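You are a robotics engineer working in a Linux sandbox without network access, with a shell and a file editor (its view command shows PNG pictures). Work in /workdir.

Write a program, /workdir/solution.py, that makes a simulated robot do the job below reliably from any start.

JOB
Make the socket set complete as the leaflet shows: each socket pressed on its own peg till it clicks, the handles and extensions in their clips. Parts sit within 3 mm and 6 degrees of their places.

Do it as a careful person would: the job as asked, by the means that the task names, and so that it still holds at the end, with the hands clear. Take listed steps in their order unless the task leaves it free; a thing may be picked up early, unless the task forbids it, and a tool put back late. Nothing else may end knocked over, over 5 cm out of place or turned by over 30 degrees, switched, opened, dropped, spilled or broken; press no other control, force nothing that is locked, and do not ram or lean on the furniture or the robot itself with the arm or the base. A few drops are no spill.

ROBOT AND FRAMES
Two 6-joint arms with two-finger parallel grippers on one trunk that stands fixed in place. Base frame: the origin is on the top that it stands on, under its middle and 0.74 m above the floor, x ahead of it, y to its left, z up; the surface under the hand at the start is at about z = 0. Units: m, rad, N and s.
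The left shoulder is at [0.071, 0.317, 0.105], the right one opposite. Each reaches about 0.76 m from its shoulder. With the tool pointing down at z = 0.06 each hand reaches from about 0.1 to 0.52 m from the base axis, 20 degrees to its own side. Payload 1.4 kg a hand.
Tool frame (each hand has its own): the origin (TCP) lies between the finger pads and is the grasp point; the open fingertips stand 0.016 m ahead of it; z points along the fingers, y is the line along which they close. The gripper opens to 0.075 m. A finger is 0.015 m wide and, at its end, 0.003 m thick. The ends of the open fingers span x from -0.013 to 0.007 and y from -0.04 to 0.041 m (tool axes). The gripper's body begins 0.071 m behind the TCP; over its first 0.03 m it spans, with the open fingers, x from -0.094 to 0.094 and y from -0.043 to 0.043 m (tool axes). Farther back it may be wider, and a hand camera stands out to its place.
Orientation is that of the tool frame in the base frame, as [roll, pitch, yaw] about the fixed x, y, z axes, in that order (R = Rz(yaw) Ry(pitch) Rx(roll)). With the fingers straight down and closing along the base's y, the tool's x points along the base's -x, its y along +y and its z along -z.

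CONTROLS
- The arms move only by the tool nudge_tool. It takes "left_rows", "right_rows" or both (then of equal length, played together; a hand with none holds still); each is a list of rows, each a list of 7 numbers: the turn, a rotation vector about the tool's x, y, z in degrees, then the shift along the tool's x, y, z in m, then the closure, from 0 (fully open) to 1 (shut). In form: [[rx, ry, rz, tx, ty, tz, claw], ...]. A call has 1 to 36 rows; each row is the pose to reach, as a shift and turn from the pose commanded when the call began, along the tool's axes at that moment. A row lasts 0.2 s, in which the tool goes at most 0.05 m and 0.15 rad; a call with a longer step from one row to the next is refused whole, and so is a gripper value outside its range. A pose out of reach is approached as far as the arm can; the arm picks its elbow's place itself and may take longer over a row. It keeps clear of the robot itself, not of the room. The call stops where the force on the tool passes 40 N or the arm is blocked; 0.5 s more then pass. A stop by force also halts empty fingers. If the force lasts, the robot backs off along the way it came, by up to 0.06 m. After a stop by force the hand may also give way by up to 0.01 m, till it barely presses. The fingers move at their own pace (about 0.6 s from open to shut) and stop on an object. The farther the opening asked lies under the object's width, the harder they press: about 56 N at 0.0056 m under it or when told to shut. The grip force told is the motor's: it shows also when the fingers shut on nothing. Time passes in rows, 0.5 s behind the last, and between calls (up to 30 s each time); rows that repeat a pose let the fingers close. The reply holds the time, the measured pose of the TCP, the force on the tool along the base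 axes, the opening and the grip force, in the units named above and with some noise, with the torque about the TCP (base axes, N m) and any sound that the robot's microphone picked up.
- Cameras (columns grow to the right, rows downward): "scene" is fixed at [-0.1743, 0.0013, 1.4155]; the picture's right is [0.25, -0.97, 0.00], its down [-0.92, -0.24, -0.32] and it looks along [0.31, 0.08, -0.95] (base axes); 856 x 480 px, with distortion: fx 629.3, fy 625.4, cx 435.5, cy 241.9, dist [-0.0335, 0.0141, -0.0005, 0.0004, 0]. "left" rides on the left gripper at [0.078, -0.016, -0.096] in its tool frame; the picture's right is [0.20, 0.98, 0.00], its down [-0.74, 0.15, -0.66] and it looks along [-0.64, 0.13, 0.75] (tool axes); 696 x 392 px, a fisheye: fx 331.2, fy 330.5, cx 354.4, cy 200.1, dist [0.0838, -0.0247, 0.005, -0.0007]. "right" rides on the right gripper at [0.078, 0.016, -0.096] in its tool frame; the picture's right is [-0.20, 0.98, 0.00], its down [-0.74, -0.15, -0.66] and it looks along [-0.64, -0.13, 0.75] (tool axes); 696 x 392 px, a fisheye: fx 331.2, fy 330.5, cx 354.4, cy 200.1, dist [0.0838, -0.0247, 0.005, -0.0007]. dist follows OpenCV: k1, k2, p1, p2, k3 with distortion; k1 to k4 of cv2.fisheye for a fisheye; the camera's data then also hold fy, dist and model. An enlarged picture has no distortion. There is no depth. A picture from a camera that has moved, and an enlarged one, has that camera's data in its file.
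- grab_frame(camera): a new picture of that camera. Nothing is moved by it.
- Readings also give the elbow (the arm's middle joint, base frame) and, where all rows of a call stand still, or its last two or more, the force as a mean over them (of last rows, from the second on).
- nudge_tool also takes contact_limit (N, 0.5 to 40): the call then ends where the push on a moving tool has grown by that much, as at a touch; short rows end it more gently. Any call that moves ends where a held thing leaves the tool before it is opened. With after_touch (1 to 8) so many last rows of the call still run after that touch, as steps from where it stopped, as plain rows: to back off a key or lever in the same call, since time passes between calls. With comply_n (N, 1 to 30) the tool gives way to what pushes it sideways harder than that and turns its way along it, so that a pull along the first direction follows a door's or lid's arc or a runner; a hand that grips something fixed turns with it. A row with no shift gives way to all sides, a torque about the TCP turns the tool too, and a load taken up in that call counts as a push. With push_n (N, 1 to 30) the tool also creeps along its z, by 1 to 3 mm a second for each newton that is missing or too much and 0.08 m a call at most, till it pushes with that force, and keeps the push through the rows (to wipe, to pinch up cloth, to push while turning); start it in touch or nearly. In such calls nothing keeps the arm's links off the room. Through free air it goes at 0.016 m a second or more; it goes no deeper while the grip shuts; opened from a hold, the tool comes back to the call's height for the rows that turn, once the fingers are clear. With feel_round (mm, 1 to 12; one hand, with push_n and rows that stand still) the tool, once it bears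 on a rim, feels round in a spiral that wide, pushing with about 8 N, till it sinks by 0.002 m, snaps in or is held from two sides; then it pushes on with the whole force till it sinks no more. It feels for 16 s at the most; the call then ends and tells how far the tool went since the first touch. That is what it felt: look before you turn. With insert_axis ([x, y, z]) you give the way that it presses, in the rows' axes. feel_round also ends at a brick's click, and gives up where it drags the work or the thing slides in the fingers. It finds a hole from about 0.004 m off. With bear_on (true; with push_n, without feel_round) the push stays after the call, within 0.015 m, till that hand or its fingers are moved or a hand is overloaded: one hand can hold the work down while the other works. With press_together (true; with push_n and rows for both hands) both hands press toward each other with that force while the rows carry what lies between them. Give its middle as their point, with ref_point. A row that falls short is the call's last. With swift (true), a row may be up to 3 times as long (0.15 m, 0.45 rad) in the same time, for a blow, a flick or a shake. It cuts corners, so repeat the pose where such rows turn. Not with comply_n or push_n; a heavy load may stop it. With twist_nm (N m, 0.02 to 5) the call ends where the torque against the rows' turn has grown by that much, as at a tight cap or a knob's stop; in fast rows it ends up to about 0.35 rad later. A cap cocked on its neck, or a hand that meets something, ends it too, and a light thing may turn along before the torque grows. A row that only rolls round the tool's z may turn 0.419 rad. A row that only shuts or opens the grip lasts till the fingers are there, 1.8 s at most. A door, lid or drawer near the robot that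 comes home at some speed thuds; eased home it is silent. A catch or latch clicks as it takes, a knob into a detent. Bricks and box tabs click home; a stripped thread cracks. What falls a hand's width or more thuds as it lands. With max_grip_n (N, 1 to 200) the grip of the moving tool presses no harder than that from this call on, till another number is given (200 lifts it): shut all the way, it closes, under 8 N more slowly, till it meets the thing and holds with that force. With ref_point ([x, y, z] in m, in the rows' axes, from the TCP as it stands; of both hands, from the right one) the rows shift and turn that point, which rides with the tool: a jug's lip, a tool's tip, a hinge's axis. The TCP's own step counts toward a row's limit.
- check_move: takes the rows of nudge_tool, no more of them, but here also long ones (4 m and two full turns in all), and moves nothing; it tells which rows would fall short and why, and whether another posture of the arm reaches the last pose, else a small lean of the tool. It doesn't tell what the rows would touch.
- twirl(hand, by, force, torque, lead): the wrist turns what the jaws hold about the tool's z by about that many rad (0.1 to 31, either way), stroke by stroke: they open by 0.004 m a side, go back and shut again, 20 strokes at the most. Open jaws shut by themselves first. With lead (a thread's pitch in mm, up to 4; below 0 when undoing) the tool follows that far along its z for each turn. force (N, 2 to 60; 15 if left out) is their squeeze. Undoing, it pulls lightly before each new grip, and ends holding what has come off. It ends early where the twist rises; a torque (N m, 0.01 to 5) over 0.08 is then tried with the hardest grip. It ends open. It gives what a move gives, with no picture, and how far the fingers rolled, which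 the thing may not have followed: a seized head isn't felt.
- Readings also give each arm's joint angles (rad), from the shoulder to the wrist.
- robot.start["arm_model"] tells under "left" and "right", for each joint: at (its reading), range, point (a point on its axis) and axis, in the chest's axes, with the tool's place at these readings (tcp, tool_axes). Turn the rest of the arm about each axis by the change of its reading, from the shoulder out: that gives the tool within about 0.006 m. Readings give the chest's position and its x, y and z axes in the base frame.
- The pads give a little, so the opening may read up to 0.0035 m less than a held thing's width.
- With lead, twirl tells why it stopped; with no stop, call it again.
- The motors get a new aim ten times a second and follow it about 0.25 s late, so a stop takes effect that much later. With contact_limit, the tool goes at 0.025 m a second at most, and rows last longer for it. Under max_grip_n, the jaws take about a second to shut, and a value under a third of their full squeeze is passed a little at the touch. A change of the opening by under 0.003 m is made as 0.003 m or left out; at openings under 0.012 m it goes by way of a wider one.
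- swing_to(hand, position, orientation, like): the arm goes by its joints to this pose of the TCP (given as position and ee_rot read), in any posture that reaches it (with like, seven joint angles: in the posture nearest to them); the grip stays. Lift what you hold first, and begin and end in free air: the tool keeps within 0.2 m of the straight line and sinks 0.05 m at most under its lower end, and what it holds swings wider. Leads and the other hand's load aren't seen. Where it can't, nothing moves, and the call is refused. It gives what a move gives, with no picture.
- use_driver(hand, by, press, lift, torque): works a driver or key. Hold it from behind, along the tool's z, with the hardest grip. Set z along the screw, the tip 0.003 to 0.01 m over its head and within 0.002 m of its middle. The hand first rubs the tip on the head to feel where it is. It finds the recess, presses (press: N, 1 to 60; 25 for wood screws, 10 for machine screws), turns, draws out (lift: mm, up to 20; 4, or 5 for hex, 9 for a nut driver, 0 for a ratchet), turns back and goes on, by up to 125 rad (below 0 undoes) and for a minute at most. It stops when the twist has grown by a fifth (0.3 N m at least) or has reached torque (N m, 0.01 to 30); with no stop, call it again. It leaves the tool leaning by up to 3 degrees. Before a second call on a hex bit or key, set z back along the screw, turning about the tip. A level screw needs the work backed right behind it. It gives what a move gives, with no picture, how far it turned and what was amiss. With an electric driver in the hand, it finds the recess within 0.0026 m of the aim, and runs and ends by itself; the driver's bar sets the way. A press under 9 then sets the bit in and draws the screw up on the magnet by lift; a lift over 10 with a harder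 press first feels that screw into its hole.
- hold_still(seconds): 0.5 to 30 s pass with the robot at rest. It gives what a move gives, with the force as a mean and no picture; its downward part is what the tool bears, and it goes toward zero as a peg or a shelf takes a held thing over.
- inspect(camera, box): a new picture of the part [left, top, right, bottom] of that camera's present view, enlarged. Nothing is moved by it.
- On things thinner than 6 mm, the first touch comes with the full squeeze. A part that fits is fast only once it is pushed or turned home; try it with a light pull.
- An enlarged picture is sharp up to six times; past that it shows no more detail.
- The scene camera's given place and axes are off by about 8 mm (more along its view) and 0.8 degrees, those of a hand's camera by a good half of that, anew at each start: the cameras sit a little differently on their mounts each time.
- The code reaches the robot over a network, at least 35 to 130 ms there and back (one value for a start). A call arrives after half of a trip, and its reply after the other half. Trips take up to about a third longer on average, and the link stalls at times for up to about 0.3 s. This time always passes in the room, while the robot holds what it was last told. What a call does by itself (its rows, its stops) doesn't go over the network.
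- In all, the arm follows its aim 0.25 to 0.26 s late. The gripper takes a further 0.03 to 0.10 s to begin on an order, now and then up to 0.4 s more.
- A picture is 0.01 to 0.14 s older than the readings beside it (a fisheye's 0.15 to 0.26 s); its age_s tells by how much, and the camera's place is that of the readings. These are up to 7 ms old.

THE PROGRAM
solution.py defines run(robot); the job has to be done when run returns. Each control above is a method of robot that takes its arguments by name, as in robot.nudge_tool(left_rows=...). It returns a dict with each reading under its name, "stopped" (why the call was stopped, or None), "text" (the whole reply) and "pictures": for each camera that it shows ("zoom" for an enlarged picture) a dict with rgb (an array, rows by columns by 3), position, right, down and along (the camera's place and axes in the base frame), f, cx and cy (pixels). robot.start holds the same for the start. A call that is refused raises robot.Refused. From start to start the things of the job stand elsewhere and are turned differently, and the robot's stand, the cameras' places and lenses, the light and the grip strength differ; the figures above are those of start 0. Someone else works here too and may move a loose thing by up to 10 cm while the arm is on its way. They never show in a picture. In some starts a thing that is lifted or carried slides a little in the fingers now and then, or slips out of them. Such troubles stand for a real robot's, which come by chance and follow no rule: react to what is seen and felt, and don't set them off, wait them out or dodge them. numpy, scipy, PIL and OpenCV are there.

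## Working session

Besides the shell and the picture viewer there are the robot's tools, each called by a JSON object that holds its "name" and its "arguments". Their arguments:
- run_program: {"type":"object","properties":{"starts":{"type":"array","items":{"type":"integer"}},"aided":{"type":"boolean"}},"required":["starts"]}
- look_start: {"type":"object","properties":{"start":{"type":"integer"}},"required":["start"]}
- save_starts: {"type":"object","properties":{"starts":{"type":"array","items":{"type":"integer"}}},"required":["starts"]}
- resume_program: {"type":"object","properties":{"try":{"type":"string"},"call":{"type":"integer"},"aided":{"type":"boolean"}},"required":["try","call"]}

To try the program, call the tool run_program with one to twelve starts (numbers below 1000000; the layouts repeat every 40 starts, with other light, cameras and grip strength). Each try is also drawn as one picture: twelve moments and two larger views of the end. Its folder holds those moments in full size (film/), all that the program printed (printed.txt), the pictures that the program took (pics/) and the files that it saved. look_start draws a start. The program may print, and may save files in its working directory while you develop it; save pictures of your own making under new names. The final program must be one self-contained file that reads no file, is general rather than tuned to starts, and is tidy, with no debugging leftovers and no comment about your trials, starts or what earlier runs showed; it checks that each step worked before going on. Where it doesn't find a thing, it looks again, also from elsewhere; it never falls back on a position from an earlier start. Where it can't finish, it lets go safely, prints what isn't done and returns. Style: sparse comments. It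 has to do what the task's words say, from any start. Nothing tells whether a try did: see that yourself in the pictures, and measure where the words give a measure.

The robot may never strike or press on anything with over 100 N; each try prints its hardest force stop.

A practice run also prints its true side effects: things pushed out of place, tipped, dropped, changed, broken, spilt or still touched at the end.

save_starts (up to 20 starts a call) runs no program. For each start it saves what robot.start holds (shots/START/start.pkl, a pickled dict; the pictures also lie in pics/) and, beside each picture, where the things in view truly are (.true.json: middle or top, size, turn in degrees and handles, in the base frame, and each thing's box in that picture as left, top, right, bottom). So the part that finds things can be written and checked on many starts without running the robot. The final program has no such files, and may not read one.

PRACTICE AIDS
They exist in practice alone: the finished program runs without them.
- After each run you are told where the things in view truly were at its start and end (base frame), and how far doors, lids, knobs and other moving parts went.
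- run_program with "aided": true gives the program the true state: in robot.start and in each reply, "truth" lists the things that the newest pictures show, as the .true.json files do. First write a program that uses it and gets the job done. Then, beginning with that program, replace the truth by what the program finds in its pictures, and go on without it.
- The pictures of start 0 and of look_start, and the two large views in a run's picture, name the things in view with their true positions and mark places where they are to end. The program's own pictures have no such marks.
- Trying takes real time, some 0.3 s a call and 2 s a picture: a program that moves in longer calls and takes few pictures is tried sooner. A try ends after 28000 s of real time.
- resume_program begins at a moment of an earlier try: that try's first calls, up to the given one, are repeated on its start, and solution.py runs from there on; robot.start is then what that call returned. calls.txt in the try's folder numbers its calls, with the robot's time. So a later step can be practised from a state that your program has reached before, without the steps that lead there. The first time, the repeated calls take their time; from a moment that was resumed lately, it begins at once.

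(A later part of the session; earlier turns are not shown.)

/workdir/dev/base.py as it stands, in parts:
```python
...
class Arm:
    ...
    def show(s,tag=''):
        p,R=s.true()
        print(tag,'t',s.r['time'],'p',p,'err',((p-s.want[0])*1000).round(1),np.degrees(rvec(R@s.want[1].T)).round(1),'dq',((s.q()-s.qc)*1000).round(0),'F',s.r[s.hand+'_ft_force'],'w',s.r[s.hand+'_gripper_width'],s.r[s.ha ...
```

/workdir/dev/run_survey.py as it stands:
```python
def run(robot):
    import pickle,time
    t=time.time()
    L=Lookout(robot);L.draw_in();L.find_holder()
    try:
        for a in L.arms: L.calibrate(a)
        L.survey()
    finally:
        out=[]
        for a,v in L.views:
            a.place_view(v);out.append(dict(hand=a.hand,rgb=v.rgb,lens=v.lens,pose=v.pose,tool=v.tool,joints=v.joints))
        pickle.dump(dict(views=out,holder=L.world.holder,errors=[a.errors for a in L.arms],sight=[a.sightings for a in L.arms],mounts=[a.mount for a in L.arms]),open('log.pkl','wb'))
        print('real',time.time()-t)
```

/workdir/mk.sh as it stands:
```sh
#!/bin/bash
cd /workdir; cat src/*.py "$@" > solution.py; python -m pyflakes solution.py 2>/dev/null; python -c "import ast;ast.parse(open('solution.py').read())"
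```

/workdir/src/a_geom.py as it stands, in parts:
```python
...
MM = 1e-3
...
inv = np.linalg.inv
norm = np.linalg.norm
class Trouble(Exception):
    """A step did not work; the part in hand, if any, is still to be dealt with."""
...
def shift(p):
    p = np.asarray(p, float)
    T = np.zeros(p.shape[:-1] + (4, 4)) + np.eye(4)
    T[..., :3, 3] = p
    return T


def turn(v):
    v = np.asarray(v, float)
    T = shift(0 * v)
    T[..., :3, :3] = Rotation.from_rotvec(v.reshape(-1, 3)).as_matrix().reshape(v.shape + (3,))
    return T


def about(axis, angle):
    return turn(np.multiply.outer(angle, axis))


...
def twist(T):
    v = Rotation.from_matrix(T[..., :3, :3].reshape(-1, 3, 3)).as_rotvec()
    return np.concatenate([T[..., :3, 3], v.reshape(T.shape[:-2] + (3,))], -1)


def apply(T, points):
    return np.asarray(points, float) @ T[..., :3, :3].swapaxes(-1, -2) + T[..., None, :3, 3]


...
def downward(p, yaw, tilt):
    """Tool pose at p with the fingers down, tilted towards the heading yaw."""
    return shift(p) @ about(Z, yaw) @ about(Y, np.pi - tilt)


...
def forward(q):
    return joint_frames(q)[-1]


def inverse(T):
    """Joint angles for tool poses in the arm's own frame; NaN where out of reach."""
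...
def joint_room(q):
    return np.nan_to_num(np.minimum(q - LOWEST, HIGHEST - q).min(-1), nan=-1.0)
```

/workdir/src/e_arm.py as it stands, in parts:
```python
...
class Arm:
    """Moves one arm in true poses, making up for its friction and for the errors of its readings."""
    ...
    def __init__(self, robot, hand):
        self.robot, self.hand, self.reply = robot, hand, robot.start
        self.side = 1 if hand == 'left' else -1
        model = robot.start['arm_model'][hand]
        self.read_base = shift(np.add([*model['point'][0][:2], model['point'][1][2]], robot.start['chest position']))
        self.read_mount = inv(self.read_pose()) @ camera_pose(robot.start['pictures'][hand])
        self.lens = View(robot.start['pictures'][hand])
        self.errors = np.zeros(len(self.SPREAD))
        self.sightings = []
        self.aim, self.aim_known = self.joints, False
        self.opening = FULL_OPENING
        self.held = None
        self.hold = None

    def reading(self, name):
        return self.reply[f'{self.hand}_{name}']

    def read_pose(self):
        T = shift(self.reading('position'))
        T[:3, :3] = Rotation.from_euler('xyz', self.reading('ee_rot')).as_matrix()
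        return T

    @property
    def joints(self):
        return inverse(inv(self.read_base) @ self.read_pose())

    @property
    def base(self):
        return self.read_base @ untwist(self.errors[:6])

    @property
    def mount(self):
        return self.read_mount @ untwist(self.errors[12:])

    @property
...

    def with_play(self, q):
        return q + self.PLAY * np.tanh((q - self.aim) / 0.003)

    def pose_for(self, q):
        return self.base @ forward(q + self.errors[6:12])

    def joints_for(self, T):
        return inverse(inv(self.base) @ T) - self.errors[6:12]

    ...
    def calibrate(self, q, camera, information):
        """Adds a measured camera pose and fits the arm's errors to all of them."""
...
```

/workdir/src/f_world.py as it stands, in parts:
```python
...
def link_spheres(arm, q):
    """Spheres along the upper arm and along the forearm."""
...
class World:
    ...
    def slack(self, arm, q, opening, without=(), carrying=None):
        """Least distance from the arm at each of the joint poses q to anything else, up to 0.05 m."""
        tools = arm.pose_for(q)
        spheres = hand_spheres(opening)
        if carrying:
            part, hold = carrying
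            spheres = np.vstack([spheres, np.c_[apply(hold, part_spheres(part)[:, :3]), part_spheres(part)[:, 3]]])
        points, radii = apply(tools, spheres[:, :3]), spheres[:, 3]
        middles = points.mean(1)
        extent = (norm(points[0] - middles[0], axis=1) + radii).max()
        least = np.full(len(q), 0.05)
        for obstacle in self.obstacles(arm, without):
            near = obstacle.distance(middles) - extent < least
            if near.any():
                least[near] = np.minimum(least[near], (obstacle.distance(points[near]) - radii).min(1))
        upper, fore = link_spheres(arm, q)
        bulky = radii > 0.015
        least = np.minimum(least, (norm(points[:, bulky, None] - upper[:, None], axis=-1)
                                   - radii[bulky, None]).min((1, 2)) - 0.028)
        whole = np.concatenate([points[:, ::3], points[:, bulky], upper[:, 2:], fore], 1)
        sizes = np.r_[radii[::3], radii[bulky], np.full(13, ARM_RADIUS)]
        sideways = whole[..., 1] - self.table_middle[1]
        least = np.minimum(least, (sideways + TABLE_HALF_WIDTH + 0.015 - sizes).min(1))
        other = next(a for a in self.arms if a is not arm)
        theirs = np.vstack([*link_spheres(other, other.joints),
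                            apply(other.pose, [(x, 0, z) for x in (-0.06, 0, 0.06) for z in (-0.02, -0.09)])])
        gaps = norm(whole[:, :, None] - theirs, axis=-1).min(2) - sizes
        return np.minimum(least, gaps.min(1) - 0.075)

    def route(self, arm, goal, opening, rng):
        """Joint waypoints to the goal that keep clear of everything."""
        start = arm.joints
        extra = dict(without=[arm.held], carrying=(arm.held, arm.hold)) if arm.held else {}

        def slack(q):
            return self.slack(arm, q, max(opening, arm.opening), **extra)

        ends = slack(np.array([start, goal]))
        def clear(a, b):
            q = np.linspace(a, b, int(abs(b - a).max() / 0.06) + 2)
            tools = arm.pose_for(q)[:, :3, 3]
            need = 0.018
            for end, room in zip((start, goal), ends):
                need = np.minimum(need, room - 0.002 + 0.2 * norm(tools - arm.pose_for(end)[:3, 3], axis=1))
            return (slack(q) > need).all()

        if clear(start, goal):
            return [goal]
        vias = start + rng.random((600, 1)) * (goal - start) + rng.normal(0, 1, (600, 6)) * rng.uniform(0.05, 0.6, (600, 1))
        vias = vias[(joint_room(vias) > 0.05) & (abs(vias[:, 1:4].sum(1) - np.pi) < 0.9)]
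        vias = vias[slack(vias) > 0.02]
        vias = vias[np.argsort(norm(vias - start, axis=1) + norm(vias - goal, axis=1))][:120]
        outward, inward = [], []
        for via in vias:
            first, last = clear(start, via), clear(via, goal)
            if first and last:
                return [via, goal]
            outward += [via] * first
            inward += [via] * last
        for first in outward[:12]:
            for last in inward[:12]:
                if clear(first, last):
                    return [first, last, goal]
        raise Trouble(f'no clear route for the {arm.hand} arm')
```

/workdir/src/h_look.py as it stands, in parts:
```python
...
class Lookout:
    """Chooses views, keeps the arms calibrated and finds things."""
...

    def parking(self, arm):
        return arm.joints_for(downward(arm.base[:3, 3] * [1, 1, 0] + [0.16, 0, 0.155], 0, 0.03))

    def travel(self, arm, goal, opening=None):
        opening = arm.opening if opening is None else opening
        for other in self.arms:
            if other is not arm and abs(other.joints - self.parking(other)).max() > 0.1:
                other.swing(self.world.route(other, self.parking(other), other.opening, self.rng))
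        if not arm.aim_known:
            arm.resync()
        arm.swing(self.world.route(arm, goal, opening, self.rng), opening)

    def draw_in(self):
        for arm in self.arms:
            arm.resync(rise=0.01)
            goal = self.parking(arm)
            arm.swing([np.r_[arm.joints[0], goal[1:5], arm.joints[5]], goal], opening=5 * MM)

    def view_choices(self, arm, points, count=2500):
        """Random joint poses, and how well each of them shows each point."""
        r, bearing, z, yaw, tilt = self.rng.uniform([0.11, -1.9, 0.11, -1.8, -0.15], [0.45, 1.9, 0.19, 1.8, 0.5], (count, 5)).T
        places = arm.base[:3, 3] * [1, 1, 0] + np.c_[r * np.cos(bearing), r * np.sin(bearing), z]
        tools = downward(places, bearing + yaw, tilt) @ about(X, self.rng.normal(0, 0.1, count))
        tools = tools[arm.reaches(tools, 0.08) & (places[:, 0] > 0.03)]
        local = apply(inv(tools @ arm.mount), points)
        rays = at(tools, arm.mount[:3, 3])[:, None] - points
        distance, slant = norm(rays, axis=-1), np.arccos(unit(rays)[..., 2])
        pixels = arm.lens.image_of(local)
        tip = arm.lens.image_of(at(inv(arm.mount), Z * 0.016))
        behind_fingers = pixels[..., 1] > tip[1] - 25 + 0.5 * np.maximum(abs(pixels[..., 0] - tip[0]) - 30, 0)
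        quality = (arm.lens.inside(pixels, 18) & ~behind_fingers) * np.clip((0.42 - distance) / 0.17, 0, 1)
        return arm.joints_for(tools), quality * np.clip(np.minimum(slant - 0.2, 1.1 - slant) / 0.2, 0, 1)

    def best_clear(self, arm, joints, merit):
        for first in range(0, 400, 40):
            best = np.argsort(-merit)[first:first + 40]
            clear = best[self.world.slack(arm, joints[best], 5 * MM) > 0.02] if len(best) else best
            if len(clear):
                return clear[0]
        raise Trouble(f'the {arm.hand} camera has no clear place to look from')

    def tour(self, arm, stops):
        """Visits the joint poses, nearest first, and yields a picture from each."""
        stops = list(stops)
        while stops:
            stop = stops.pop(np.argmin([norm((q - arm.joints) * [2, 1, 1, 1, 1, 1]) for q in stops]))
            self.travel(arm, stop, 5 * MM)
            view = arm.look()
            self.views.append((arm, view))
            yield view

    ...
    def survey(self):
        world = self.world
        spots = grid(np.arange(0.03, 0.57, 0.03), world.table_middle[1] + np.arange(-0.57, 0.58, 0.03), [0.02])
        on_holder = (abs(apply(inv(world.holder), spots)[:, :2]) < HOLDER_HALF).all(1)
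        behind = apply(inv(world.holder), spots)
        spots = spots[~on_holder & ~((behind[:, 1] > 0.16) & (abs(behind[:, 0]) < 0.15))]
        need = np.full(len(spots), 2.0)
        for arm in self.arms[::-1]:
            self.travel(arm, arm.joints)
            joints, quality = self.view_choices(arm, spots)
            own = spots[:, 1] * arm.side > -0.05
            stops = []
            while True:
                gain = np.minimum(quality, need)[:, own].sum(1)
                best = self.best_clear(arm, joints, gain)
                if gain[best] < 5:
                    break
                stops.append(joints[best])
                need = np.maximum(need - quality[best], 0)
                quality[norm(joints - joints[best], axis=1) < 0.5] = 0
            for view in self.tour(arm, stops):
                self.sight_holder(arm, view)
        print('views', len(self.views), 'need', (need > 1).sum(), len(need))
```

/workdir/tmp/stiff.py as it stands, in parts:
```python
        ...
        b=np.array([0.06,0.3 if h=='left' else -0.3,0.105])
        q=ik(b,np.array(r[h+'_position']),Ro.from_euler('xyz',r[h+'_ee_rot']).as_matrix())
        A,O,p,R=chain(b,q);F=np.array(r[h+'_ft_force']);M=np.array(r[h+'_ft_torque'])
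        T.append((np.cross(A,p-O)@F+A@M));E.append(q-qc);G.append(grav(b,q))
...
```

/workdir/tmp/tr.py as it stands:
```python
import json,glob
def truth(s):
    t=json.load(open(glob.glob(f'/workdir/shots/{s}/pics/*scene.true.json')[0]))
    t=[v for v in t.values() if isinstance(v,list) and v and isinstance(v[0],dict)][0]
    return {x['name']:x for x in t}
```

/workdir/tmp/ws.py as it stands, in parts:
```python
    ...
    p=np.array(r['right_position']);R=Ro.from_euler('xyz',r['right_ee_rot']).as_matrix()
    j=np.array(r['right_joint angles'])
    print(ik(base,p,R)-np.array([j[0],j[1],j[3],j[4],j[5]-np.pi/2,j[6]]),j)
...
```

{"name": "run_program", "arguments": {"starts": [40,52,55,69,73,105,142], "aided": true}}

```text
start 40: the program crashed; ended at 54 s after 25 calls; force stops 0; side effects: none; picture: runs/014_start40/film.png
truly, at the start (base frame, m): socket holder middle [0.267, 0.187, 0.018], turned -95.0 degrees; ratchet handle middle [0.374, 0.636, 0.017], turned -2.0 degrees; short extension middle [0.468, -0.165, 0.01], turned -117.0 degrees; long extension middle [0.287, -0.26, 0.009], turned 2.0 degrees; spinner handle middle [0.445, 0.507, 0.013], turned -113.0 degrees; red-banded socket middle [0.222, 0.426, 0.021], turned -90.0 degrees; orange-banded socket middle [0.149, -0.202, 0.021], turned 10.0 degrees; yellow-banded socket middle [0.296, 0.497, 0.021], turned 79.0 degrees; green-banded socket middle [0.285, -0.113, 0.021], turned 86.0 degrees; teal-banded socket middle [0.362, 0.552, 0.019], turned -141.0 degrees; blue-banded socket middle [0.156, -0.041, 0.019], turned -64.0 degrees; purple-banded socket middle [0.128, 0.504, 0.019], turned -39.0 degrees; pink-banded socket middle [0.399, -0.059, 0.019], turned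 177.0 degrees; brown-banded socket middle [0.117, 0.454, 0.019], turned -64.0 degrees; white-banded socket middle [0.211, -0.071, 0.019], turned -86.0 degrees; black-banded socket middle [0.186, 0.571, 0.019], turned 136.0 degrees
truly, at the end (base frame, m): socket holder middle [0.267, 0.187, 0.018], turned -95.0 degrees; ratchet handle middle [0.374, 0.636, 0.017], turned -2.0 degrees; short extension middle [0.468, -0.165, 0.01], turned -117.0 degrees; long extension middle [0.287, -0.26, 0.009], turned 2.0 degrees; spinner handle middle [0.445, 0.507, 0.013], turned -113.0 degrees; red-banded socket middle [0.222, 0.426, 0.021], turned -90.0 degrees; orange-banded socket middle [0.149, -0.202, 0.021], turned 10.0 degrees; yellow-banded socket middle [0.296, 0.497, 0.021], turned 79.0 degrees; green-banded socket middle [0.285, -0.113, 0.021], turned 86.0 degrees; teal-banded socket middle [0.362, 0.552, 0.019], turned -141.0 degrees; blue-banded socket middle [0.156, -0.041, 0.019], turned -64.0 degrees; purple-banded socket middle [0.128, 0.504, 0.019], turned -39.0 degrees; pink-banded socket middle [0.399, -0.059, 0.019], turned 177.0 degrees; brown-banded socket middle [0.117, 0.454, 0.019], turned -64.0 degrees; white-banded socket middle [0.211, -0.071, 0.019], turned -86.0 degrees; black-banded socket middle [0.186, 0.571, 0.019], turned 136.0 degrees
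real 25.549455881118774
Traceback (most recent call last):
  File "solution.py", line 814, in run
    for a in L.arms: L.calibrate(a)
                     ~~~~~~~~~~~^^^
  File "solution.py", line 780, in calibrate
    stops.append(joints[self.best_clear(arm, joints, novelty)])
                        ~~~~~~~~~~~~~~~^^^^^^^^^^^^^^^^^^^^^^
  File "solution.py", line 736, in best_clear
    raise Trouble(f'the {arm.hand} camera has no clear place to look from')
<run_path>.Trouble: the right camera has no clear place to look from

start 52: the program crashed; ended at 48 s after 25 calls; force stops 0; side effects: none; picture: runs/014_start52/film.png
truly, at the start (base frame, m): socket holder middle [0.288, 0.084, 0.018], turned -87.0 degrees; ratchet handle middle [0.264, 0.569, 0.017], turned 1.0 degrees; short extension middle [0.348, -0.236, 0.01], turned -82.0 degrees; long extension middle [0.319, -0.367, 0.009], turned -16.0 degrees; spinner handle middle [0.401, 0.398, 0.013], turned -90.0 degrees; red-banded socket middle [0.153, 0.314, 0.021], turned -91.0 degrees; orange-banded socket middle [0.175, -0.294, 0.021], turned -22.0 degrees; yellow-banded socket middle [0.276, 0.388, 0.021], turned 103.0 degrees; green-banded socket middle [0.287, -0.234, 0.021], turned 74.0 degrees; teal-banded socket middle [0.335, 0.473, 0.019], turned -135.0 degrees; blue-banded socket middle [0.083, -0.076, 0.019], turned -67.0 degrees; purple-banded socket middle [0.152, 0.418, 0.019], turned 9.0 degrees; pink-banded socket middle [0.39, -0.149, 0.019], turned 156.0 degrees; brown-banded socket middle [0.218, 0.399, 0.019], turned -54.0 degrees; white-banded socket middle [0.133, -0.156, 0.019], turned -71.0 degrees; black-banded socket middle [0.219, 0.472, 0.019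], turned 74.0 degrees
truly, at the end (base frame, m): socket holder middle [0.288, 0.084, 0.018], turned -87.0 degrees; ratchet handle middle [0.264, 0.569, 0.017], turned 1.0 degrees; short extension middle [0.348, -0.236, 0.01], turned -82.0 degrees; long extension middle [0.319, -0.367, 0.009], turned -16.0 degrees; spinner handle middle [0.401, 0.398, 0.013], turned -90.0 degrees; red-banded socket middle [0.153, 0.314, 0.021], turned -91.0 degrees; orange-banded socket middle [0.175, -0.294, 0.021], turned -22.0 degrees; yellow-banded socket middle [0.276, 0.388, 0.021], turned 103.0 degrees; green-banded socket middle [0.287, -0.234, 0.021], turned 74.0 degrees; teal-banded socket middle [0.335, 0.473, 0.019], turned -135.0 degrees; blue-banded socket middle [0.083, -0.076, 0.019], turned -67.0 degrees; purple-banded socket middle [0.152, 0.418, 0.019], turned 9.0 degrees; pink-banded socket middle [0.39, -0.149, 0.019], turned 156.0 degrees; brown-banded socket middle [0.218, 0.399, 0.019], turned -54.0 degrees; white-banded socket middle [0.133, -0.156, 0.019], turned -71.0 degrees; black-banded socket middle [0.219, 0.472, 0.019], turned 74.0 degrees
real 24.16621971130371
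Traceback (most recent call last):
  File "solution.py", line 814, in run
    for a in L.arms: L.calibrate(a)
                     ~~~~~~~~~~~^^^
  File "solution.py", line 780, in calibrate
    stops.append(joints[self.best_clear(arm, joints, novelty)])
                        ~~~~~~~~~~~~~~~^^^^^^^^^^^^^^^^^^^^^^
  File "solution.py", line 736, in best_clear
    raise Trouble(f'the {arm.hand} camera has no clear place to look from')
<run_path>.Trouble: the right camera has no clear place to look from

start 55: the program crashed; ended at 40 s after 23 calls; force stops 0; side effects: none; picture: runs/014_start55/film.png
truly, at the start (base frame, m): socket holder middle [0.276, -0.224, 0.018], turned -85.0 degrees; ratchet handle middle [0.245, 0.243, 0.017], turned -13.0 degrees; short extension middle [0.355, -0.583, 0.01], turned -83.0 degrees; long extension middle [0.323, -0.666, 0.009], turned -1.0 degrees; spinner handle middle [0.513, 0.058, 0.013], turned -115.0 degrees; red-banded socket middle [0.152, 0.02, 0.021], turned -71.0 degrees; orange-banded socket middle [0.096, -0.535, 0.021], turned 28.0 degrees; yellow-banded socket middle [0.279, 0.099, 0.021], turned 68.0 degrees; green-banded socket middle [0.3, -0.523, 0.021], turned 75.0 degrees; teal-banded socket middle [0.342, 0.152, 0.019], turned -137.0 degrees; blue-banded socket middle [0.168, -0.483, 0.019], turned -103.0 degrees; purple-banded socket middle [0.156, 0.088, 0.019], turned 19.0 degrees; pink-banded socket middle [0.368, -0.457, 0.019], turned -177.0 degrees; brown-banded socket middle [0.08, -0.038, 0.019], turned -12.0 degrees; white-banded socket middle [0.161, -0.533, 0.019], turned -72.0 degrees; black-banded socket middle [0.281, 0.161, 0.019], turned 118.0 degrees
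truly, at the end (base frame, m): socket holder middle [0.276, -0.224, 0.018], turned -85.0 degrees; ratchet handle middle [0.245, 0.243, 0.017], turned -13.0 degrees; short extension middle [0.355, -0.583, 0.01], turned -83.0 degrees; long extension middle [0.323, -0.666, 0.009], turned -1.0 degrees; spinner handle middle [0.513, 0.058, 0.013], turned -115.0 degrees; red-banded socket middle [0.152, 0.02, 0.021], turned -71.0 degrees; orange-banded socket middle [0.096, -0.535, 0.021], turned 28.0 degrees; yellow-banded socket middle [0.279, 0.099, 0.021], turned 68.0 degrees; green-banded socket middle [0.3, -0.523, 0.021], turned 75.0 degrees; teal-banded socket middle [0.342, 0.152, 0.019], turned -137.0 degrees; blue-banded socket middle [0.168, -0.483, 0.019], turned -103.0 degrees; purple-banded socket middle [0.156, 0.088, 0.019], turned 19.0 degrees; pink-banded socket middle [0.368, -0.457, 0.019], turned -177.0 degrees; brown-banded socket middle [0.08, -0.038, 0.019], turned -12.0 degrees; white-banded socket middle [0.161, -0.533, 0.019], turned -72.0 degrees; black-banded socket middle [0.281, 0.161, 0.019], turned 118.0 degrees
real 21.11275625228882
Traceback (most recent call last):
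  File "solution.py", line 814, in run
    for a in L.arms: L.calibrate(a)
                     ~~~~~~~~~~~^^^
  File "solution.py", line 781, in calibrate
    for view in self.tour(arm, stops):
                ~~~~~~~~~^^^^^^^^^^^^
  File "solution.py", line 743, in tour
    self.travel(arm, stop, 5 * MM)
    ~~~~~~~~~~~^^^^^^^^^^^^^^^^^^^
  File "solution.py", line 707, in travel
    arm.swing(self.world.route(arm, goal, opening, self.rng), opening)
              ~~~~~~~~~~~~~~~~^^^^^^^^^^^^^^^^^^^^^^^^^^^^^^
  File "solution.py", line 676, in route
    outward += [via] * first
               ~~~~~~^~~~~~~
TypeError: can't multiply sequence by non-int of type 'numpy.bool'

start 69: the program crashed; ended at 55 s after 26 calls; force stops 0; side effects: none; picture: runs/014_start69/film.png
truly, at the start (base frame, m): socket holder middle [0.27, 0.176, 0.018], turned -84.0 degrees; ratchet handle middle [0.262, 0.627, 0.017], turned -1.0 degrees; short extension middle [0.423, -0.182, 0.01], turned -112.0 degrees; long extension middle [0.262, -0.294, 0.009], turned -15.0 degrees; spinner handle middle [0.484, 0.504, 0.013], turned -118.0 degrees; red-banded socket middle [0.198, 0.419, 0.021], turned -97.0 degrees; orange-banded socket middle [0.09, -0.149, 0.021], turned 24.0 degrees; yellow-banded socket middle [0.283, 0.49, 0.021], turned 70.0 degrees; green-banded socket middle [0.296, -0.126, 0.021], turned 77.0 degrees; teal-banded socket middle [0.346, 0.549, 0.019], turned -128.0 degrees; blue-banded socket middle [0.174, -0.064, 0.019], turned -107.0 degrees; purple-banded socket middle [0.172, 0.556, 0.019], turned 23.0 degrees; pink-banded socket middle [0.376, -0.065, 0.019], turned 131.0 degrees; brown-banded socket middle [0.123, 0.42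, 0.019], turned -47.0 degrees; white-banded socket middle [0.099, -0.008, 0.019], turned -20.0 degrees; black-banded socket middle [0.261, 0.543, 0.019], turned 96.0 degrees
truly, at the end (base frame, m): socket holder middle [0.27, 0.176, 0.018], turned -84.0 degrees; ratchet handle middle [0.262, 0.627, 0.017], turned -1.0 degrees; short extension middle [0.423, -0.182, 0.01], turned -112.0 degrees; long extension middle [0.262, -0.294, 0.009], turned -15.0 degrees; spinner handle middle [0.484, 0.504, 0.013], turned -118.0 degrees; red-banded socket middle [0.198, 0.419, 0.021], turned -97.0 degrees; orange-banded socket middle [0.09, -0.149, 0.021], turned 24.0 degrees; yellow-banded socket middle [0.283, 0.49, 0.021], turned 70.0 degrees; green-banded socket middle [0.296, -0.126, 0.021], turned 77.0 degrees; teal-banded socket middle [0.346, 0.549, 0.019], turned -128.0 degrees; blue-banded socket middle [0.174, -0.064, 0.019], turned -107.0 degrees; purple-banded socket middle [0.172, 0.556, 0.019], turned 23.0 degrees; pink-banded socket middle [0.376, -0.065, 0.019], turned 131.0 degrees; brown-banded socket middle [0.123, 0.42, 0.019], turned -47.0 degrees; white-banded socket middle [0.099, -0.008, 0.019], turned -20.0 degrees; black-banded socket middle [0.261, 0.543, 0.019], turned 96.0 degrees
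real 25.71847414970398
Traceback (most recent call last):
  File "solution.py", line 814, in run
    for a in L.arms: L.calibrate(a)
                     ~~~~~~~~~~~^^^
  File "solution.py", line 780, in calibrate
    stops.append(joints[self.best_clear(arm, joints, novelty)])
                        ~~~~~~~~~~~~~~~^^^^^^^^^^^^^^^^^^^^^^
  File "solution.py", line 736, in best_clear
    raise Trouble(f'the {arm.hand} camera has no clear place to look from')
<run_path>.Trouble: the right camera has no clear place to look from

start 73: the program crashed; ended at 39 s after 21 calls; force stops 0; side effects: none; picture: runs/014_start73/film.png
truly, at the start (base frame, m): socket holder middle [0.267, 0.081, 0.018], turned -85.0 degrees; ratchet handle middle [0.305, 0.546, 0.017], turned 2.0 degrees; short extension middle [0.426, -0.207, 0.01], turned -97.0 degrees; long extension middle [0.312, -0.335, 0.009], turned 0.0 degrees; spinner handle middle [0.483, 0.327, 0.013], turned -108.0 degrees; red-banded socket middle [0.154, 0.337, 0.021], turned -78.0 degrees; orange-banded socket middle [0.115, -0.16, 0.021], turned 26.0 degrees; yellow-banded socket middle [0.221, 0.313, 0.021], turned 80.0 degrees; green-banded socket middle [0.281, -0.234, 0.021], turned 95.0 degrees; teal-banded socket middle [0.453, 0.485, 0.019], turned -106.0 degrees; blue-banded socket middle [0.178, -0.164, 0.019], turned -95.0 degrees; purple-banded socket middle [0.24, 0.48, 0.019], turned -5.0 degrees; pink-banded socket middle [0.371, -0.164, 0.019], turned 126.0 degrees; brown-banded socket middle [0.309, 0.415, 0.019], turned -20.0 degrees; white-banded socket middle [0.181, -0.256, 0.019], turned -55.0 degrees; black-banded socket middle [0.196, 0.447, 0.019], turned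 127.0 degrees
truly, at the end (base frame, m): socket holder middle [0.267, 0.081, 0.018], turned -85.0 degrees; ratchet handle middle [0.305, 0.546, 0.017], turned 2.0 degrees; short extension middle [0.426, -0.207, 0.01], turned -97.0 degrees; long extension middle [0.312, -0.335, 0.009], turned 0.0 degrees; spinner handle middle [0.483, 0.327, 0.013], turned -108.0 degrees; red-banded socket middle [0.154, 0.337, 0.021], turned -78.0 degrees; orange-banded socket middle [0.115, -0.16, 0.021], turned 26.0 degrees; yellow-banded socket middle [0.221, 0.313, 0.021], turned 80.0 degrees; green-banded socket middle [0.281, -0.234, 0.021], turned 95.0 degrees; teal-banded socket middle [0.453, 0.485, 0.019], turned -106.0 degrees; blue-banded socket middle [0.178, -0.164, 0.019], turned -95.0 degrees; purple-banded socket middle [0.24, 0.48, 0.019], turned -5.0 degrees; pink-banded socket middle [0.371, -0.164, 0.019], turned 126.0 degrees; brown-banded socket middle [0.309, 0.415, 0.019], turned -20.0 degrees; white-banded socket middle [0.181, -0.256, 0.019], turned -55.0 degrees; black-banded socket middle [0.196, 0.447, 0.019], turned 127.0 degrees
real 20.025755882263184
Traceback (most recent call last):
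  File "solution.py", line 814, in run
    for a in L.arms: L.calibrate(a)
                     ~~~~~~~~~~~^^^
  File "solution.py", line 781, in calibrate
    for view in self.tour(arm, stops):
                ~~~~~~~~~^^^^^^^^^^^^
  File "solution.py", line 743, in tour
    self.travel(arm, stop, 5 * MM)
    ~~~~~~~~~~~^^^^^^^^^^^^^^^^^^^
  File "solution.py", line 707, in travel
    arm.swing(self.world.route(arm, goal, opening, self.rng), opening)
              ~~~~~~~~~~~~~~~~^^^^^^^^^^^^^^^^^^^^^^^^^^^^^^
  File "solution.py", line 676, in route
    outward += [via] * first
               ~~~~~~^~~~~~~
TypeError: can't multiply sequence by non-int of type 'numpy.bool'

start 105: the program crashed; ended at 165 s after 93 calls; force stops 0; side effects: none; picture: runs/014_start105/film.png
truly, at the start (base frame, m): socket holder middle [0.361, -0.21, 0.018], turned -87.0 degrees; ratchet handle middle [0.37, 0.265, 0.017], turned 7.0 degrees; short extension middle [0.438, -0.54, 0.01], turned -66.0 degrees; long extension middle [0.408, -0.651, 0.009], turned 4.0 degrees; spinner handle middle [0.432, 0.083, 0.013], turned -83.0 degrees; red-banded socket middle [0.117, -0.037, 0.021], turned -85.0 degrees; orange-banded socket middle [0.146, -0.557, 0.021], turned -41.0 degrees; yellow-banded socket middle [0.153, 0.049, 0.021], turned 98.0 degrees; green-banded socket middle [0.161, -0.485, 0.021], turned 42.0 degrees; teal-banded socket middle [0.365, 0.177, 0.019], turned -124.0 degrees; blue-banded socket middle [0.169, -0.408, 0.019], turned -85.0 degrees; purple-banded socket middle [0.133, 0.13, 0.019], turned 14.0 degrees; pink-banded socket middle [0.444, -0.459, 0.019], turned 133.0 degrees; brown-banded socket middle [0.221, 0.1,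 0.019], turned -30.0 degrees; white-banded socket middle [0.339, -0.53, 0.019], turned -73.0 degrees; black-banded socket middle [0.181, 0.165, 0.019], turned 74.0 degrees
truly, at the end (base frame, m): socket holder middle [0.361, -0.21, 0.018], turned -87.0 degrees; ratchet handle middle [0.37, 0.265, 0.017], turned 7.0 degrees; short extension middle [0.438, -0.54, 0.01], turned -66.0 degrees; long extension middle [0.408, -0.651, 0.009], turned 4.0 degrees; spinner handle middle [0.432, 0.083, 0.013], turned -83.0 degrees; red-banded socket middle [0.117, -0.037, 0.021], turned -85.0 degrees; orange-banded socket middle [0.146, -0.557, 0.021], turned -41.0 degrees; yellow-banded socket middle [0.153, 0.049, 0.021], turned 98.0 degrees; green-banded socket middle [0.161, -0.485, 0.021], turned 42.0 degrees; teal-banded socket middle [0.365, 0.177, 0.019], turned -124.0 degrees; blue-banded socket middle [0.169, -0.408, 0.019], turned -85.0 degrees; purple-banded socket middle [0.133, 0.13, 0.019], turned 14.0 degrees; pink-banded socket middle [0.444, -0.459, 0.019], turned 133.0 degrees; brown-banded socket middle [0.221, 0.1, 0.019], turned -30.0 degrees; white-banded socket middle [0.339, -0.53, 0.019], turned -73.0 degrees; black-banded socket middle [0.181, 0.165, 0.019], turned 74.0 degrees
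real 78.91731762886047
Traceback (most recent call last):
  File "solution.py", line 815, in run
    L.survey()
    ~~~~~~~~^^
  File "solution.py", line 804, in survey
    for view in self.tour(arm, stops):
                ~~~~~~~~~^^^^^^^^^^^^
  File "solution.py", line 743, in tour
    self.travel(arm, stop, 5 * MM)
    ~~~~~~~~~~~^^^^^^^^^^^^^^^^^^^
  File "solution.py", line 707, in travel
    arm.swing(self.world.route(arm, goal, opening, self.rng), opening)
              ~~~~~~~~~~~~~~~~^^^^^^^^^^^^^^^^^^^^^^^^^^^^^^
  File "solution.py", line 676, in route
    outward += [via] * first
               ~~~~~~^~~~~~~
TypeError: can't multiply sequence by non-int of type 'numpy.bool'

start 142: the program crashed; ended at 13 s after 7 calls; force stops 0; side effects: none; picture: runs/014_start142/film.png
truly, at the start (base frame, m): socket holder middle [0.352, -0.122, 0.018], turned -94.0 degrees; ratchet handle middle [0.322, 0.333, 0.017], turned 3.0 degrees; short extension middle [0.428, -0.437, 0.01], turned -63.0 degrees; long extension middle [0.26, -0.545, 0.009], turned 11.0 degrees; spinner handle middle [0.463, 0.214, 0.013], turned -121.0 degrees; red-banded socket middle [0.107, 0.023, 0.021], turned -113.0 degrees; orange-banded socket middle [0.107, -0.459, 0.021], turned -7.0 degrees; yellow-banded socket middle [0.21, 0.133, 0.021], turned 46.0 degrees; green-banded socket middle [0.276, -0.41, 0.021], turned 82.0 degrees; teal-banded socket middle [0.366, 0.26, 0.019], turned -126.0 degrees; purple-banded socket middle [0.168, 0.201, 0.019], turned 27.0 degrees; pink-banded socket middle [0.355, -0.372, 0.019], turned 121.0 degrees; brown-banded socket middle [0.266, 0.192, 0.019], turned -73.0 degrees; white-banded socket middle [0.279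, -0.462, 0.019], turned -80.0 degrees; black-banded socket middle [0.172, 0.264, 0.019], turned 141.0 degrees; grey-banded socket middle [0.191, -0.473, 0.019], turned 144.0 degrees
truly, at the end (base frame, m): socket holder middle [0.352, -0.122, 0.018], turned -94.0 degrees; ratchet handle middle [0.322, 0.333, 0.017], turned 3.0 degrees; short extension middle [0.428, -0.437, 0.01], turned -63.0 degrees; long extension middle [0.26, -0.545, 0.009], turned 11.0 degrees; spinner handle middle [0.463, 0.214, 0.013], turned -121.0 degrees; red-banded socket middle [0.107, 0.023, 0.021], turned -113.0 degrees; orange-banded socket middle [0.107, -0.459, 0.021], turned -7.0 degrees; yellow-banded socket middle [0.21, 0.133, 0.021], turned 46.0 degrees; green-banded socket middle [0.276, -0.41, 0.021], turned 82.0 degrees; teal-banded socket middle [0.366, 0.26, 0.019], turned -126.0 degrees; blue-banded socket middle [0.18, -0.344, 0.019], turned -67.0 degrees; purple-banded socket middle [0.168, 0.201, 0.019], turned 27.0 degrees; pink-banded socket middle [0.355, -0.372, 0.019], turned 121.0 degrees; brown-banded socket middle [0.266, 0.192, 0.019], turned -73.0 degrees; white-banded socket middle [0.279, -0.462, 0.019], turned -80.0 degrees; grey-banded socket middle [0.191, -0.473, 0.019], turned 144.0 degrees
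real 6.354304790496826
Traceback (most recent call last):
  File "solution.py", line 814, in run
    for a in L.arms: L.calibrate(a)
                     ~~~~~~~~~~~^^^
  File "solution.py", line 781, in calibrate
    for view in self.tour(arm, stops):
                ~~~~~~~~~^^^^^^^^^^^^
  File "solution.py", line 743, in tour
    self.travel(arm, stop, 5 * MM)
    ~~~~~~~~~~~^^^^^^^^^^^^^^^^^^^
  File "solution.py", line 707, in travel
    arm.swing(self.world.route(arm, goal, opening, self.rng), opening)
              ~~~~~~~~~~~~~~~~^^^^^^^^^^^^^^^^^^^^^^^^^^^^^^
  File "solution.py", line 676, in route
    outward += [via] * first
               ~~~~~~^~~~~~~
TypeError: can't multiply sequence by non-int of type 'numpy.bool'
```

```bash
cd /workdir; python - <<'E'
import re
def sub(f,a,b):
    s=open(f).read();assert a in s,(f,a);open(f,'w').write(s.replace(a,b))
sub('src/f_world.py',"return (slack(q) > need).all()","return bool((slack(q) > need).all())")
sub('src/f_world.py',"""        theirs = np.vstack([*link_spheres(other, other.joints),
                            apply(other.pose, [""","""        theirs = np.vstack([*link_spheres(other, other.parking),
                            apply(other.pose_for(other.parking), [""")
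sub('src/e_arm.py',"""    def with_play(""","""    @property
    def parking(self):
        return inverse(downward([0.16, 0, 0.05], 0, 0.06)) - self.errors[6:12]

    def with_play(""")
sub('src/h_look.py',"""    def parking(self, arm):
        return arm.joints_for(downward(arm.base[:3, 3] * [1, 1, 0] + [0.16, 0, 0.155], 0, 0.03))

""","")
sub('src/h_look.py',"self.parking(other)","other.parking")
sub('src/h_look.py',"self.parking(arm)","arm.parking")
sub('src/h_look.py',"            self.travel(arm, arm.joints)\n","")
E
cat > dev/mock.py <<'E'
import sys,pickle,glob,time,copy;sys.path[:0]=['/workdir/tmp']
from tr import truth
def load(extra=''):
    ns={};src=''.join(open(f).read() for f in sorted(glob.glob('/workdir/src/*.py')))+extra
    open('/workdir/tmp/_all.py','w').write(src);import importlib,_all;return importlib.reload(_all)
import numpy as np
from scipy.spatial.transform import Rotation
class Robot:
    class Refused(Exception): pass
    def __init__(s,M,n):
        s.M=M;s.start=pickle.load(open(f'/workdir/shots/{n%40}/start.pkl','rb'));s.truth=truth(n%40);s.calls=0;s.rows=0
        s.arms={h:M.Arm(s,h) for h in('left','right')};s.cmd={h:a.read_pose() for h,a in s.arms.items()}
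        s.q={h:a.joints for h,a in s.arms.items()};s.width={h:0.075 for h in s.arms};s.trace=[];s.grip={h:0 for h in s.arms}
    def T(s,h): return s.arms[h].read_base@s.M.forward(s.q[h])
    def reply(s):
        r=dict(stopped=None,text='',time=s.rows*0.2);s.calls+=1
        for h in s.arms:
            T=s.T(h);r[h+'_position']=T[:3,3].tolist();r[h+'_ee_rot']=Rotation.from_matrix(T[:3,:3]).as_euler('xyz').tolist()
            r[h+'_joint angles']=[0]*7;r[h+'_gripper_width']=max(s.width[h],s.grip[h]);r[h+'_ft_force']=[0,0,0]
        return r
    def to(s,h,T):
        M=s.M;q=M.inverse(M.inv(s.arms[h].read_base)@T);assert M.joint_room(q)>-1e-3,('short',q)
        F=M.Arm.FRICTION;s.q[h]=np.clip(s.q[h],q-F,q+F);s.cmd[h]=T;s.trace.append((h,s.q[h]))
    def nudge_tool(s,left_rows=None,right_rows=None,**kw):
        h='left' if left_rows else 'right';rows=np.array(left_rows or right_rows);M=s.M;T0=s.cmd[h];assert len(rows)<=36
        for r in rows:
            T=T0@M.shift(r[3:6])@M.turn(r[:3]*M.DEG);d=M.twist(M.inv(s.cmd[h])@T)
            assert M.norm(d[:3])<=0.05 and M.norm(d[3:])<=0.15 and 0<=r[6]<=1,(d,r)
            s.to(h,T);s.width[h]=(1-r[6])*0.075;s.rows+=1
        return s.reply()
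    def swing_to(s,hand,position,orientation,like=None):
        T=s.M.shift(position);T[:3,:3]=Rotation.from_euler('xyz',orientation).as_matrix();s.to(hand,T);return s.reply()
    def pic(s,camera):
        p=dict(s.start['pictures'][camera])
        if camera!='scene':
            T=s.T(camera)@s.arms[camera].read_mount;p.update(position=T[:3,3],right=T[:3,0],down=T[:3,1],along=T[:3,2])
        return p
    def grab_frame(s,camera): s.calls+=1;return dict(pictures={camera:s.pic(camera)})
    def inspect(s,camera,box): s.calls+=1;return dict(pictures={'zoom':s.pic(camera)})
    def holder(s):
        H=s.truth['socket holder'];return s.M.shift(np.array(H['centre'])*[1,1,0])@s.M.about(s.M.Z,H['yaw']*s.M.DEG)
E
cat > tmp/t_look.py <<'E'
import sys;sys.path[:0]=['dev'];from mock import *
M=load()
def sight(self,arm,view,search=False):
    if len(arm.sightings)<10: arm.sightings.append((view.joints,0,0))
    return True
M.Lookout.sight_holder=sight
for n in eval(sys.argv[1]):
    r=Robot(M,n);t=time.time();L=M.Lookout(r);L.draw_in();L.world.holder=r.holder();L.world.table_middle=L.world.holder[:3,3]
    try:
        for a in L.arms:L.calibrate(a)
        L.survey()
    except M.Trouble as e: print(n,e)
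    print('  ',n,r.rows,round(time.time()-t),end=' ')
E
timeout 550 python tmp/t_look.py "range(0,40,2)" > tmp/o1.txt 2>&1 & timeout 550 python tmp/t_look.py "range(1,40,2)" > tmp/o2.txt 2>&1; wait; cat tmp/o1.txt tmp/o2.txt | tr '\n' ';' | cut -c1-2500
```

```text
views 54 need 8 565;   0 848 3 views 54 need 21 575;   2 796 3 views 52 need 13 558;   4 825 2 views 54 need 2 593;   6 790 2 views 54 need 7 584;   8 855 2 views 54 need 1 588;   10 779 2 views 54 need 1 567;   12 928 4 views 53 need 7 581;   14 795 2 views 53 need 10 566;   16 747 2 18 the right camera has no clear place to look from;   18 217 1 views 54 need 11 591;   20 764 2 views 54 need 1 593;   22 859 3 24 the right camera has no clear place to look from;   24 178 0 views 52 need 6 558;   26 781 3 views 53 need 3 574;   28 812 3 30 the right camera has no clear place to look from;   30 230 0 32 no clear route for the right arm;   32 501 3 34 the right camera has no clear place to look from;   34 162 0 views 54 need 2 584;   36 802 2 views 56 need 0 588;   38 809 2 views 54 need 1 574;   1 893 4 views 54 need 10 581;   3 847 2 5 the right camera has no clear place to look from;   5 206 1 views 53 need 1 570;   7 889 2 views 52 need 2 565;   9 830 2 views 52 need 13 558;   11 824 2 views 54 need 4 578;   13 881 2 15 no clear route for the right arm;   15 428 2 views 55 need 3 575;   17 884 3 19 the right camera has no clear place to look from;   19 192 0 views 52 need 3 581;   21 786 3 views 54 need 17 574;   23 803 2 25 the left camera has no clear place to look from;   25 35 0 views 53 need 5 585;   27 831 2 views 54 need 4 567;   29 825 2 views 52 need 14 568;   31 849 2 views 53 need 4 565;   33 888 3 35 the left camera has no clear place to look from;   35 28 0 views 52 need 16 564;   37 835 2 views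 54 need 11 568;   39 931 3 
```

```bash
cd /workdir; cat > tmp/ed.py <<'E'
def sub(f,a,b):
    f='/workdir/src/'+f if '/' not in f else f
    s=open(f).read();assert a in s,(f,a);open(f,'w').write(s.replace(a,b))
def cut(f,a,b,new):
    f='/workdir/src/'+f;s=open(f).read();i=s.index(a);j=s.index(b,i) if b else len(s);open(f,'w').write(s[:i]+new+s[j:])
E
python - <<'E'
import sys;sys.path[:0]=['tmp'];from ed import *
cut('f_world.py',"        vias = start + rng.random","        vias = vias[(joint_room","""        vias = start + np.clip(rng.uniform(-0.3, 1.3, (500, 1)), 0, 1) * (goal - start)
        vias[:, 1:5] += rng.random((500, 1)) * (arm.parking - vias)[:, 1:5]
        vias += rng.normal(0, 1, (500, 6)) * rng.uniform(0.02, 0.4, (500, 1))
""")
sub('f_world.py',"norm(vias - goal, axis=1))][:120]","norm(vias - goal, axis=1))]")
sub('f_world.py',"""            outward += [via] * first
            inward += [via] * last
        for first in outward[:12]:
            for last in inward[:12]:
                if clear(first, last):
                    return [first, last, goal]
""","""            outward += [via] * first
            inward += [via] * last
            pairs = [(via, q) for q in inward[-6:]] * first + [(q, via) for q in outward[-6:]] * last
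            for pair in pairs:
                if clear(*pair):
                    return [*pair, goal]
""")
sub('h_look.py',"[0.11, -1.9, 0.11, -1.8, -0.15]","[0.11, -1.9, 0.115, -1.8, -0.15]")
sub('h_look.py',"""        local = apply(inv(tools @ arm.mount), points)
""","""        tools = tools[self.world.slack(arm, arm.joints_for(tools), 5 * MM) > 0.02]
        local = apply(inv(tools @ arm.mount), points)
""")
cut('h_look.py',"    def best_clear","    def tour","")
sub('h_look.py',"self.best_clear(arm, joints, novelty)","novelty.argmax()")
sub('h_look.py',"self.best_clear(arm, joints, gain)","gain.argmax()")
sub('h_look.py',"if gain[best] < 5:","if gain[best] < 6:")
E
timeout 550 python tmp/t_look.py "range(0,40,2)" > tmp/o1.txt 2>&1 & timeout 550 python tmp/t_look.py "range(1,40,2)" > tmp/o2.txt 2>&1; wait; cat tmp/o1.txt tmp/o2.txt | sed 's/views//;s/need//' | tr '\n' ';' | cut -c1-1500; ./mk.sh dev/run_survey.py
```

```text
 52  6 565;   0 874 5  52  12 575;   2 840 3  54  8 558;   4 767 3  52  6 593;   6 848 3  53  6 584;   8 879 3  53  3 588;   10 876 4  53  2 567;   12 878 3  52  4 581;   14 778 3  51  13 566;   16 792 5  51  17 575;   18 773 5  52  14 591;   20 819 4  54  2 593;   22 835 4  53  7 601;   24 882 3  53  8 558;   26 826 5  51  3 574;   28 802 4  53  9 584;   30 862 3  52  11 589;   32 778 3  53  3 588;   34 790 4  54  2 584;   36 814 3  53  1 588;   38 773 4  52  5 574;   1 846 5  53  6 581;   3 820 3  52  6 571;   5 770 3  51  6 570;   7 782 5 9 no clear route for the right arm;   9 474 5  50  11 558;   11 816 3  53  3 578;   13 854 3  52  15 569;   15 775 3  53  9 575;   17 859 4  53  6 579;   19 768 4  53  4 581;   21 784 6  51  23 574;   23 855 4  53  9 600;   25 877 4  53  9 585;   27 831 3  52  11 567;   29 804 6  51  14 568;   31 873 5  52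  0 565;   33 856 7  53  7 577;   35 826 3 37 no clear route for the right arm;   37 548 6  52  10 568;   39 900 5 
```

```bash
cd /workdir; cat >> tmp/t_look.py <<'E'
    if len(sys.argv)>2: print(np.round(last,2))
E
sed -i 's/^M.Lookout.sight_holder=sight/M.Lookout.sight_holder=sight\nR0=M.World.route\ndef route(self,arm,goal,*a):\n    global last;last=[arm.joints,goal,np.r_[arm.pose[:3,3],arm.pose_for(goal)[:3,3]],np.r_[self.slack(arm,np.linspace(arm.joints,goal,6),0.005)*100]];return R0(self,arm,goal,*a)\nM.World.route=route/' tmp/t_look.py; python tmp/t_look.py "[9,37]" v
```

```text
9 no clear route for the right arm
   9 474 5 [[ 1.52 -0.41  2.15  1.35 -0.44 -1.5 ]
 [ 1.18 -0.5   2.21  1.39 -0.04  0.71]
 [ 0.04 -0.12  0.12  0.07 -0.17  0.12]
 [ 2.09  0.8   1.16  1.68  2.1   2.52]]
37 no clear route for the right arm
   37 548 6 [[ 1.19 -0.49  2.21  1.42 -0.06  0.92]
 [ 1.96 -0.48  2.09  1.34  0.2  -0.88]
 [ 0.06 -0.17  0.12  0.06 -0.13  0.16]
 [ 2.61  2.42  1.98  1.57  1.2   3.1 ]]
```

```bash
cd /workdir; python - <<'E'
import sys;sys.path[:0]=['tmp'];from ed import *
sub('f_world.py',"def route(self, arm, goal, opening, rng):","def route(self, arm, goal, opening, rng, margin=0.018):")
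sub('f_world.py',"need = 0.018","need = margin")
sub('f_world.py',"vias[slack(vias) > 0.02]","vias[slack(vias) > margin]")
sub('f_world.py',"        raise Trouble(f'no clear route","        if margin > 0.008:\n            return self.route(arm, goal, opening, rng, 0.6 * margin)\n        raise Trouble(f'no clear route")
sub('h_look.py',"places[:, 0] > 0.03","places[:, 0] > 0.09")
E
python tmp/t_look.py "[9,37,0,12,15,25]" | tr '\n' ';'; ./mk.sh dev/run_survey.py
```

```text
views 52 need 11 565;   9 767 4 views 53 need 13 564;   37 827 3 views 53 need 8 565;   0 769 4 views 51 need 5 567;   12 727 3 views 53 need 13 569;   15 752 3 views 54 need 10 600;   25 895 3 
```

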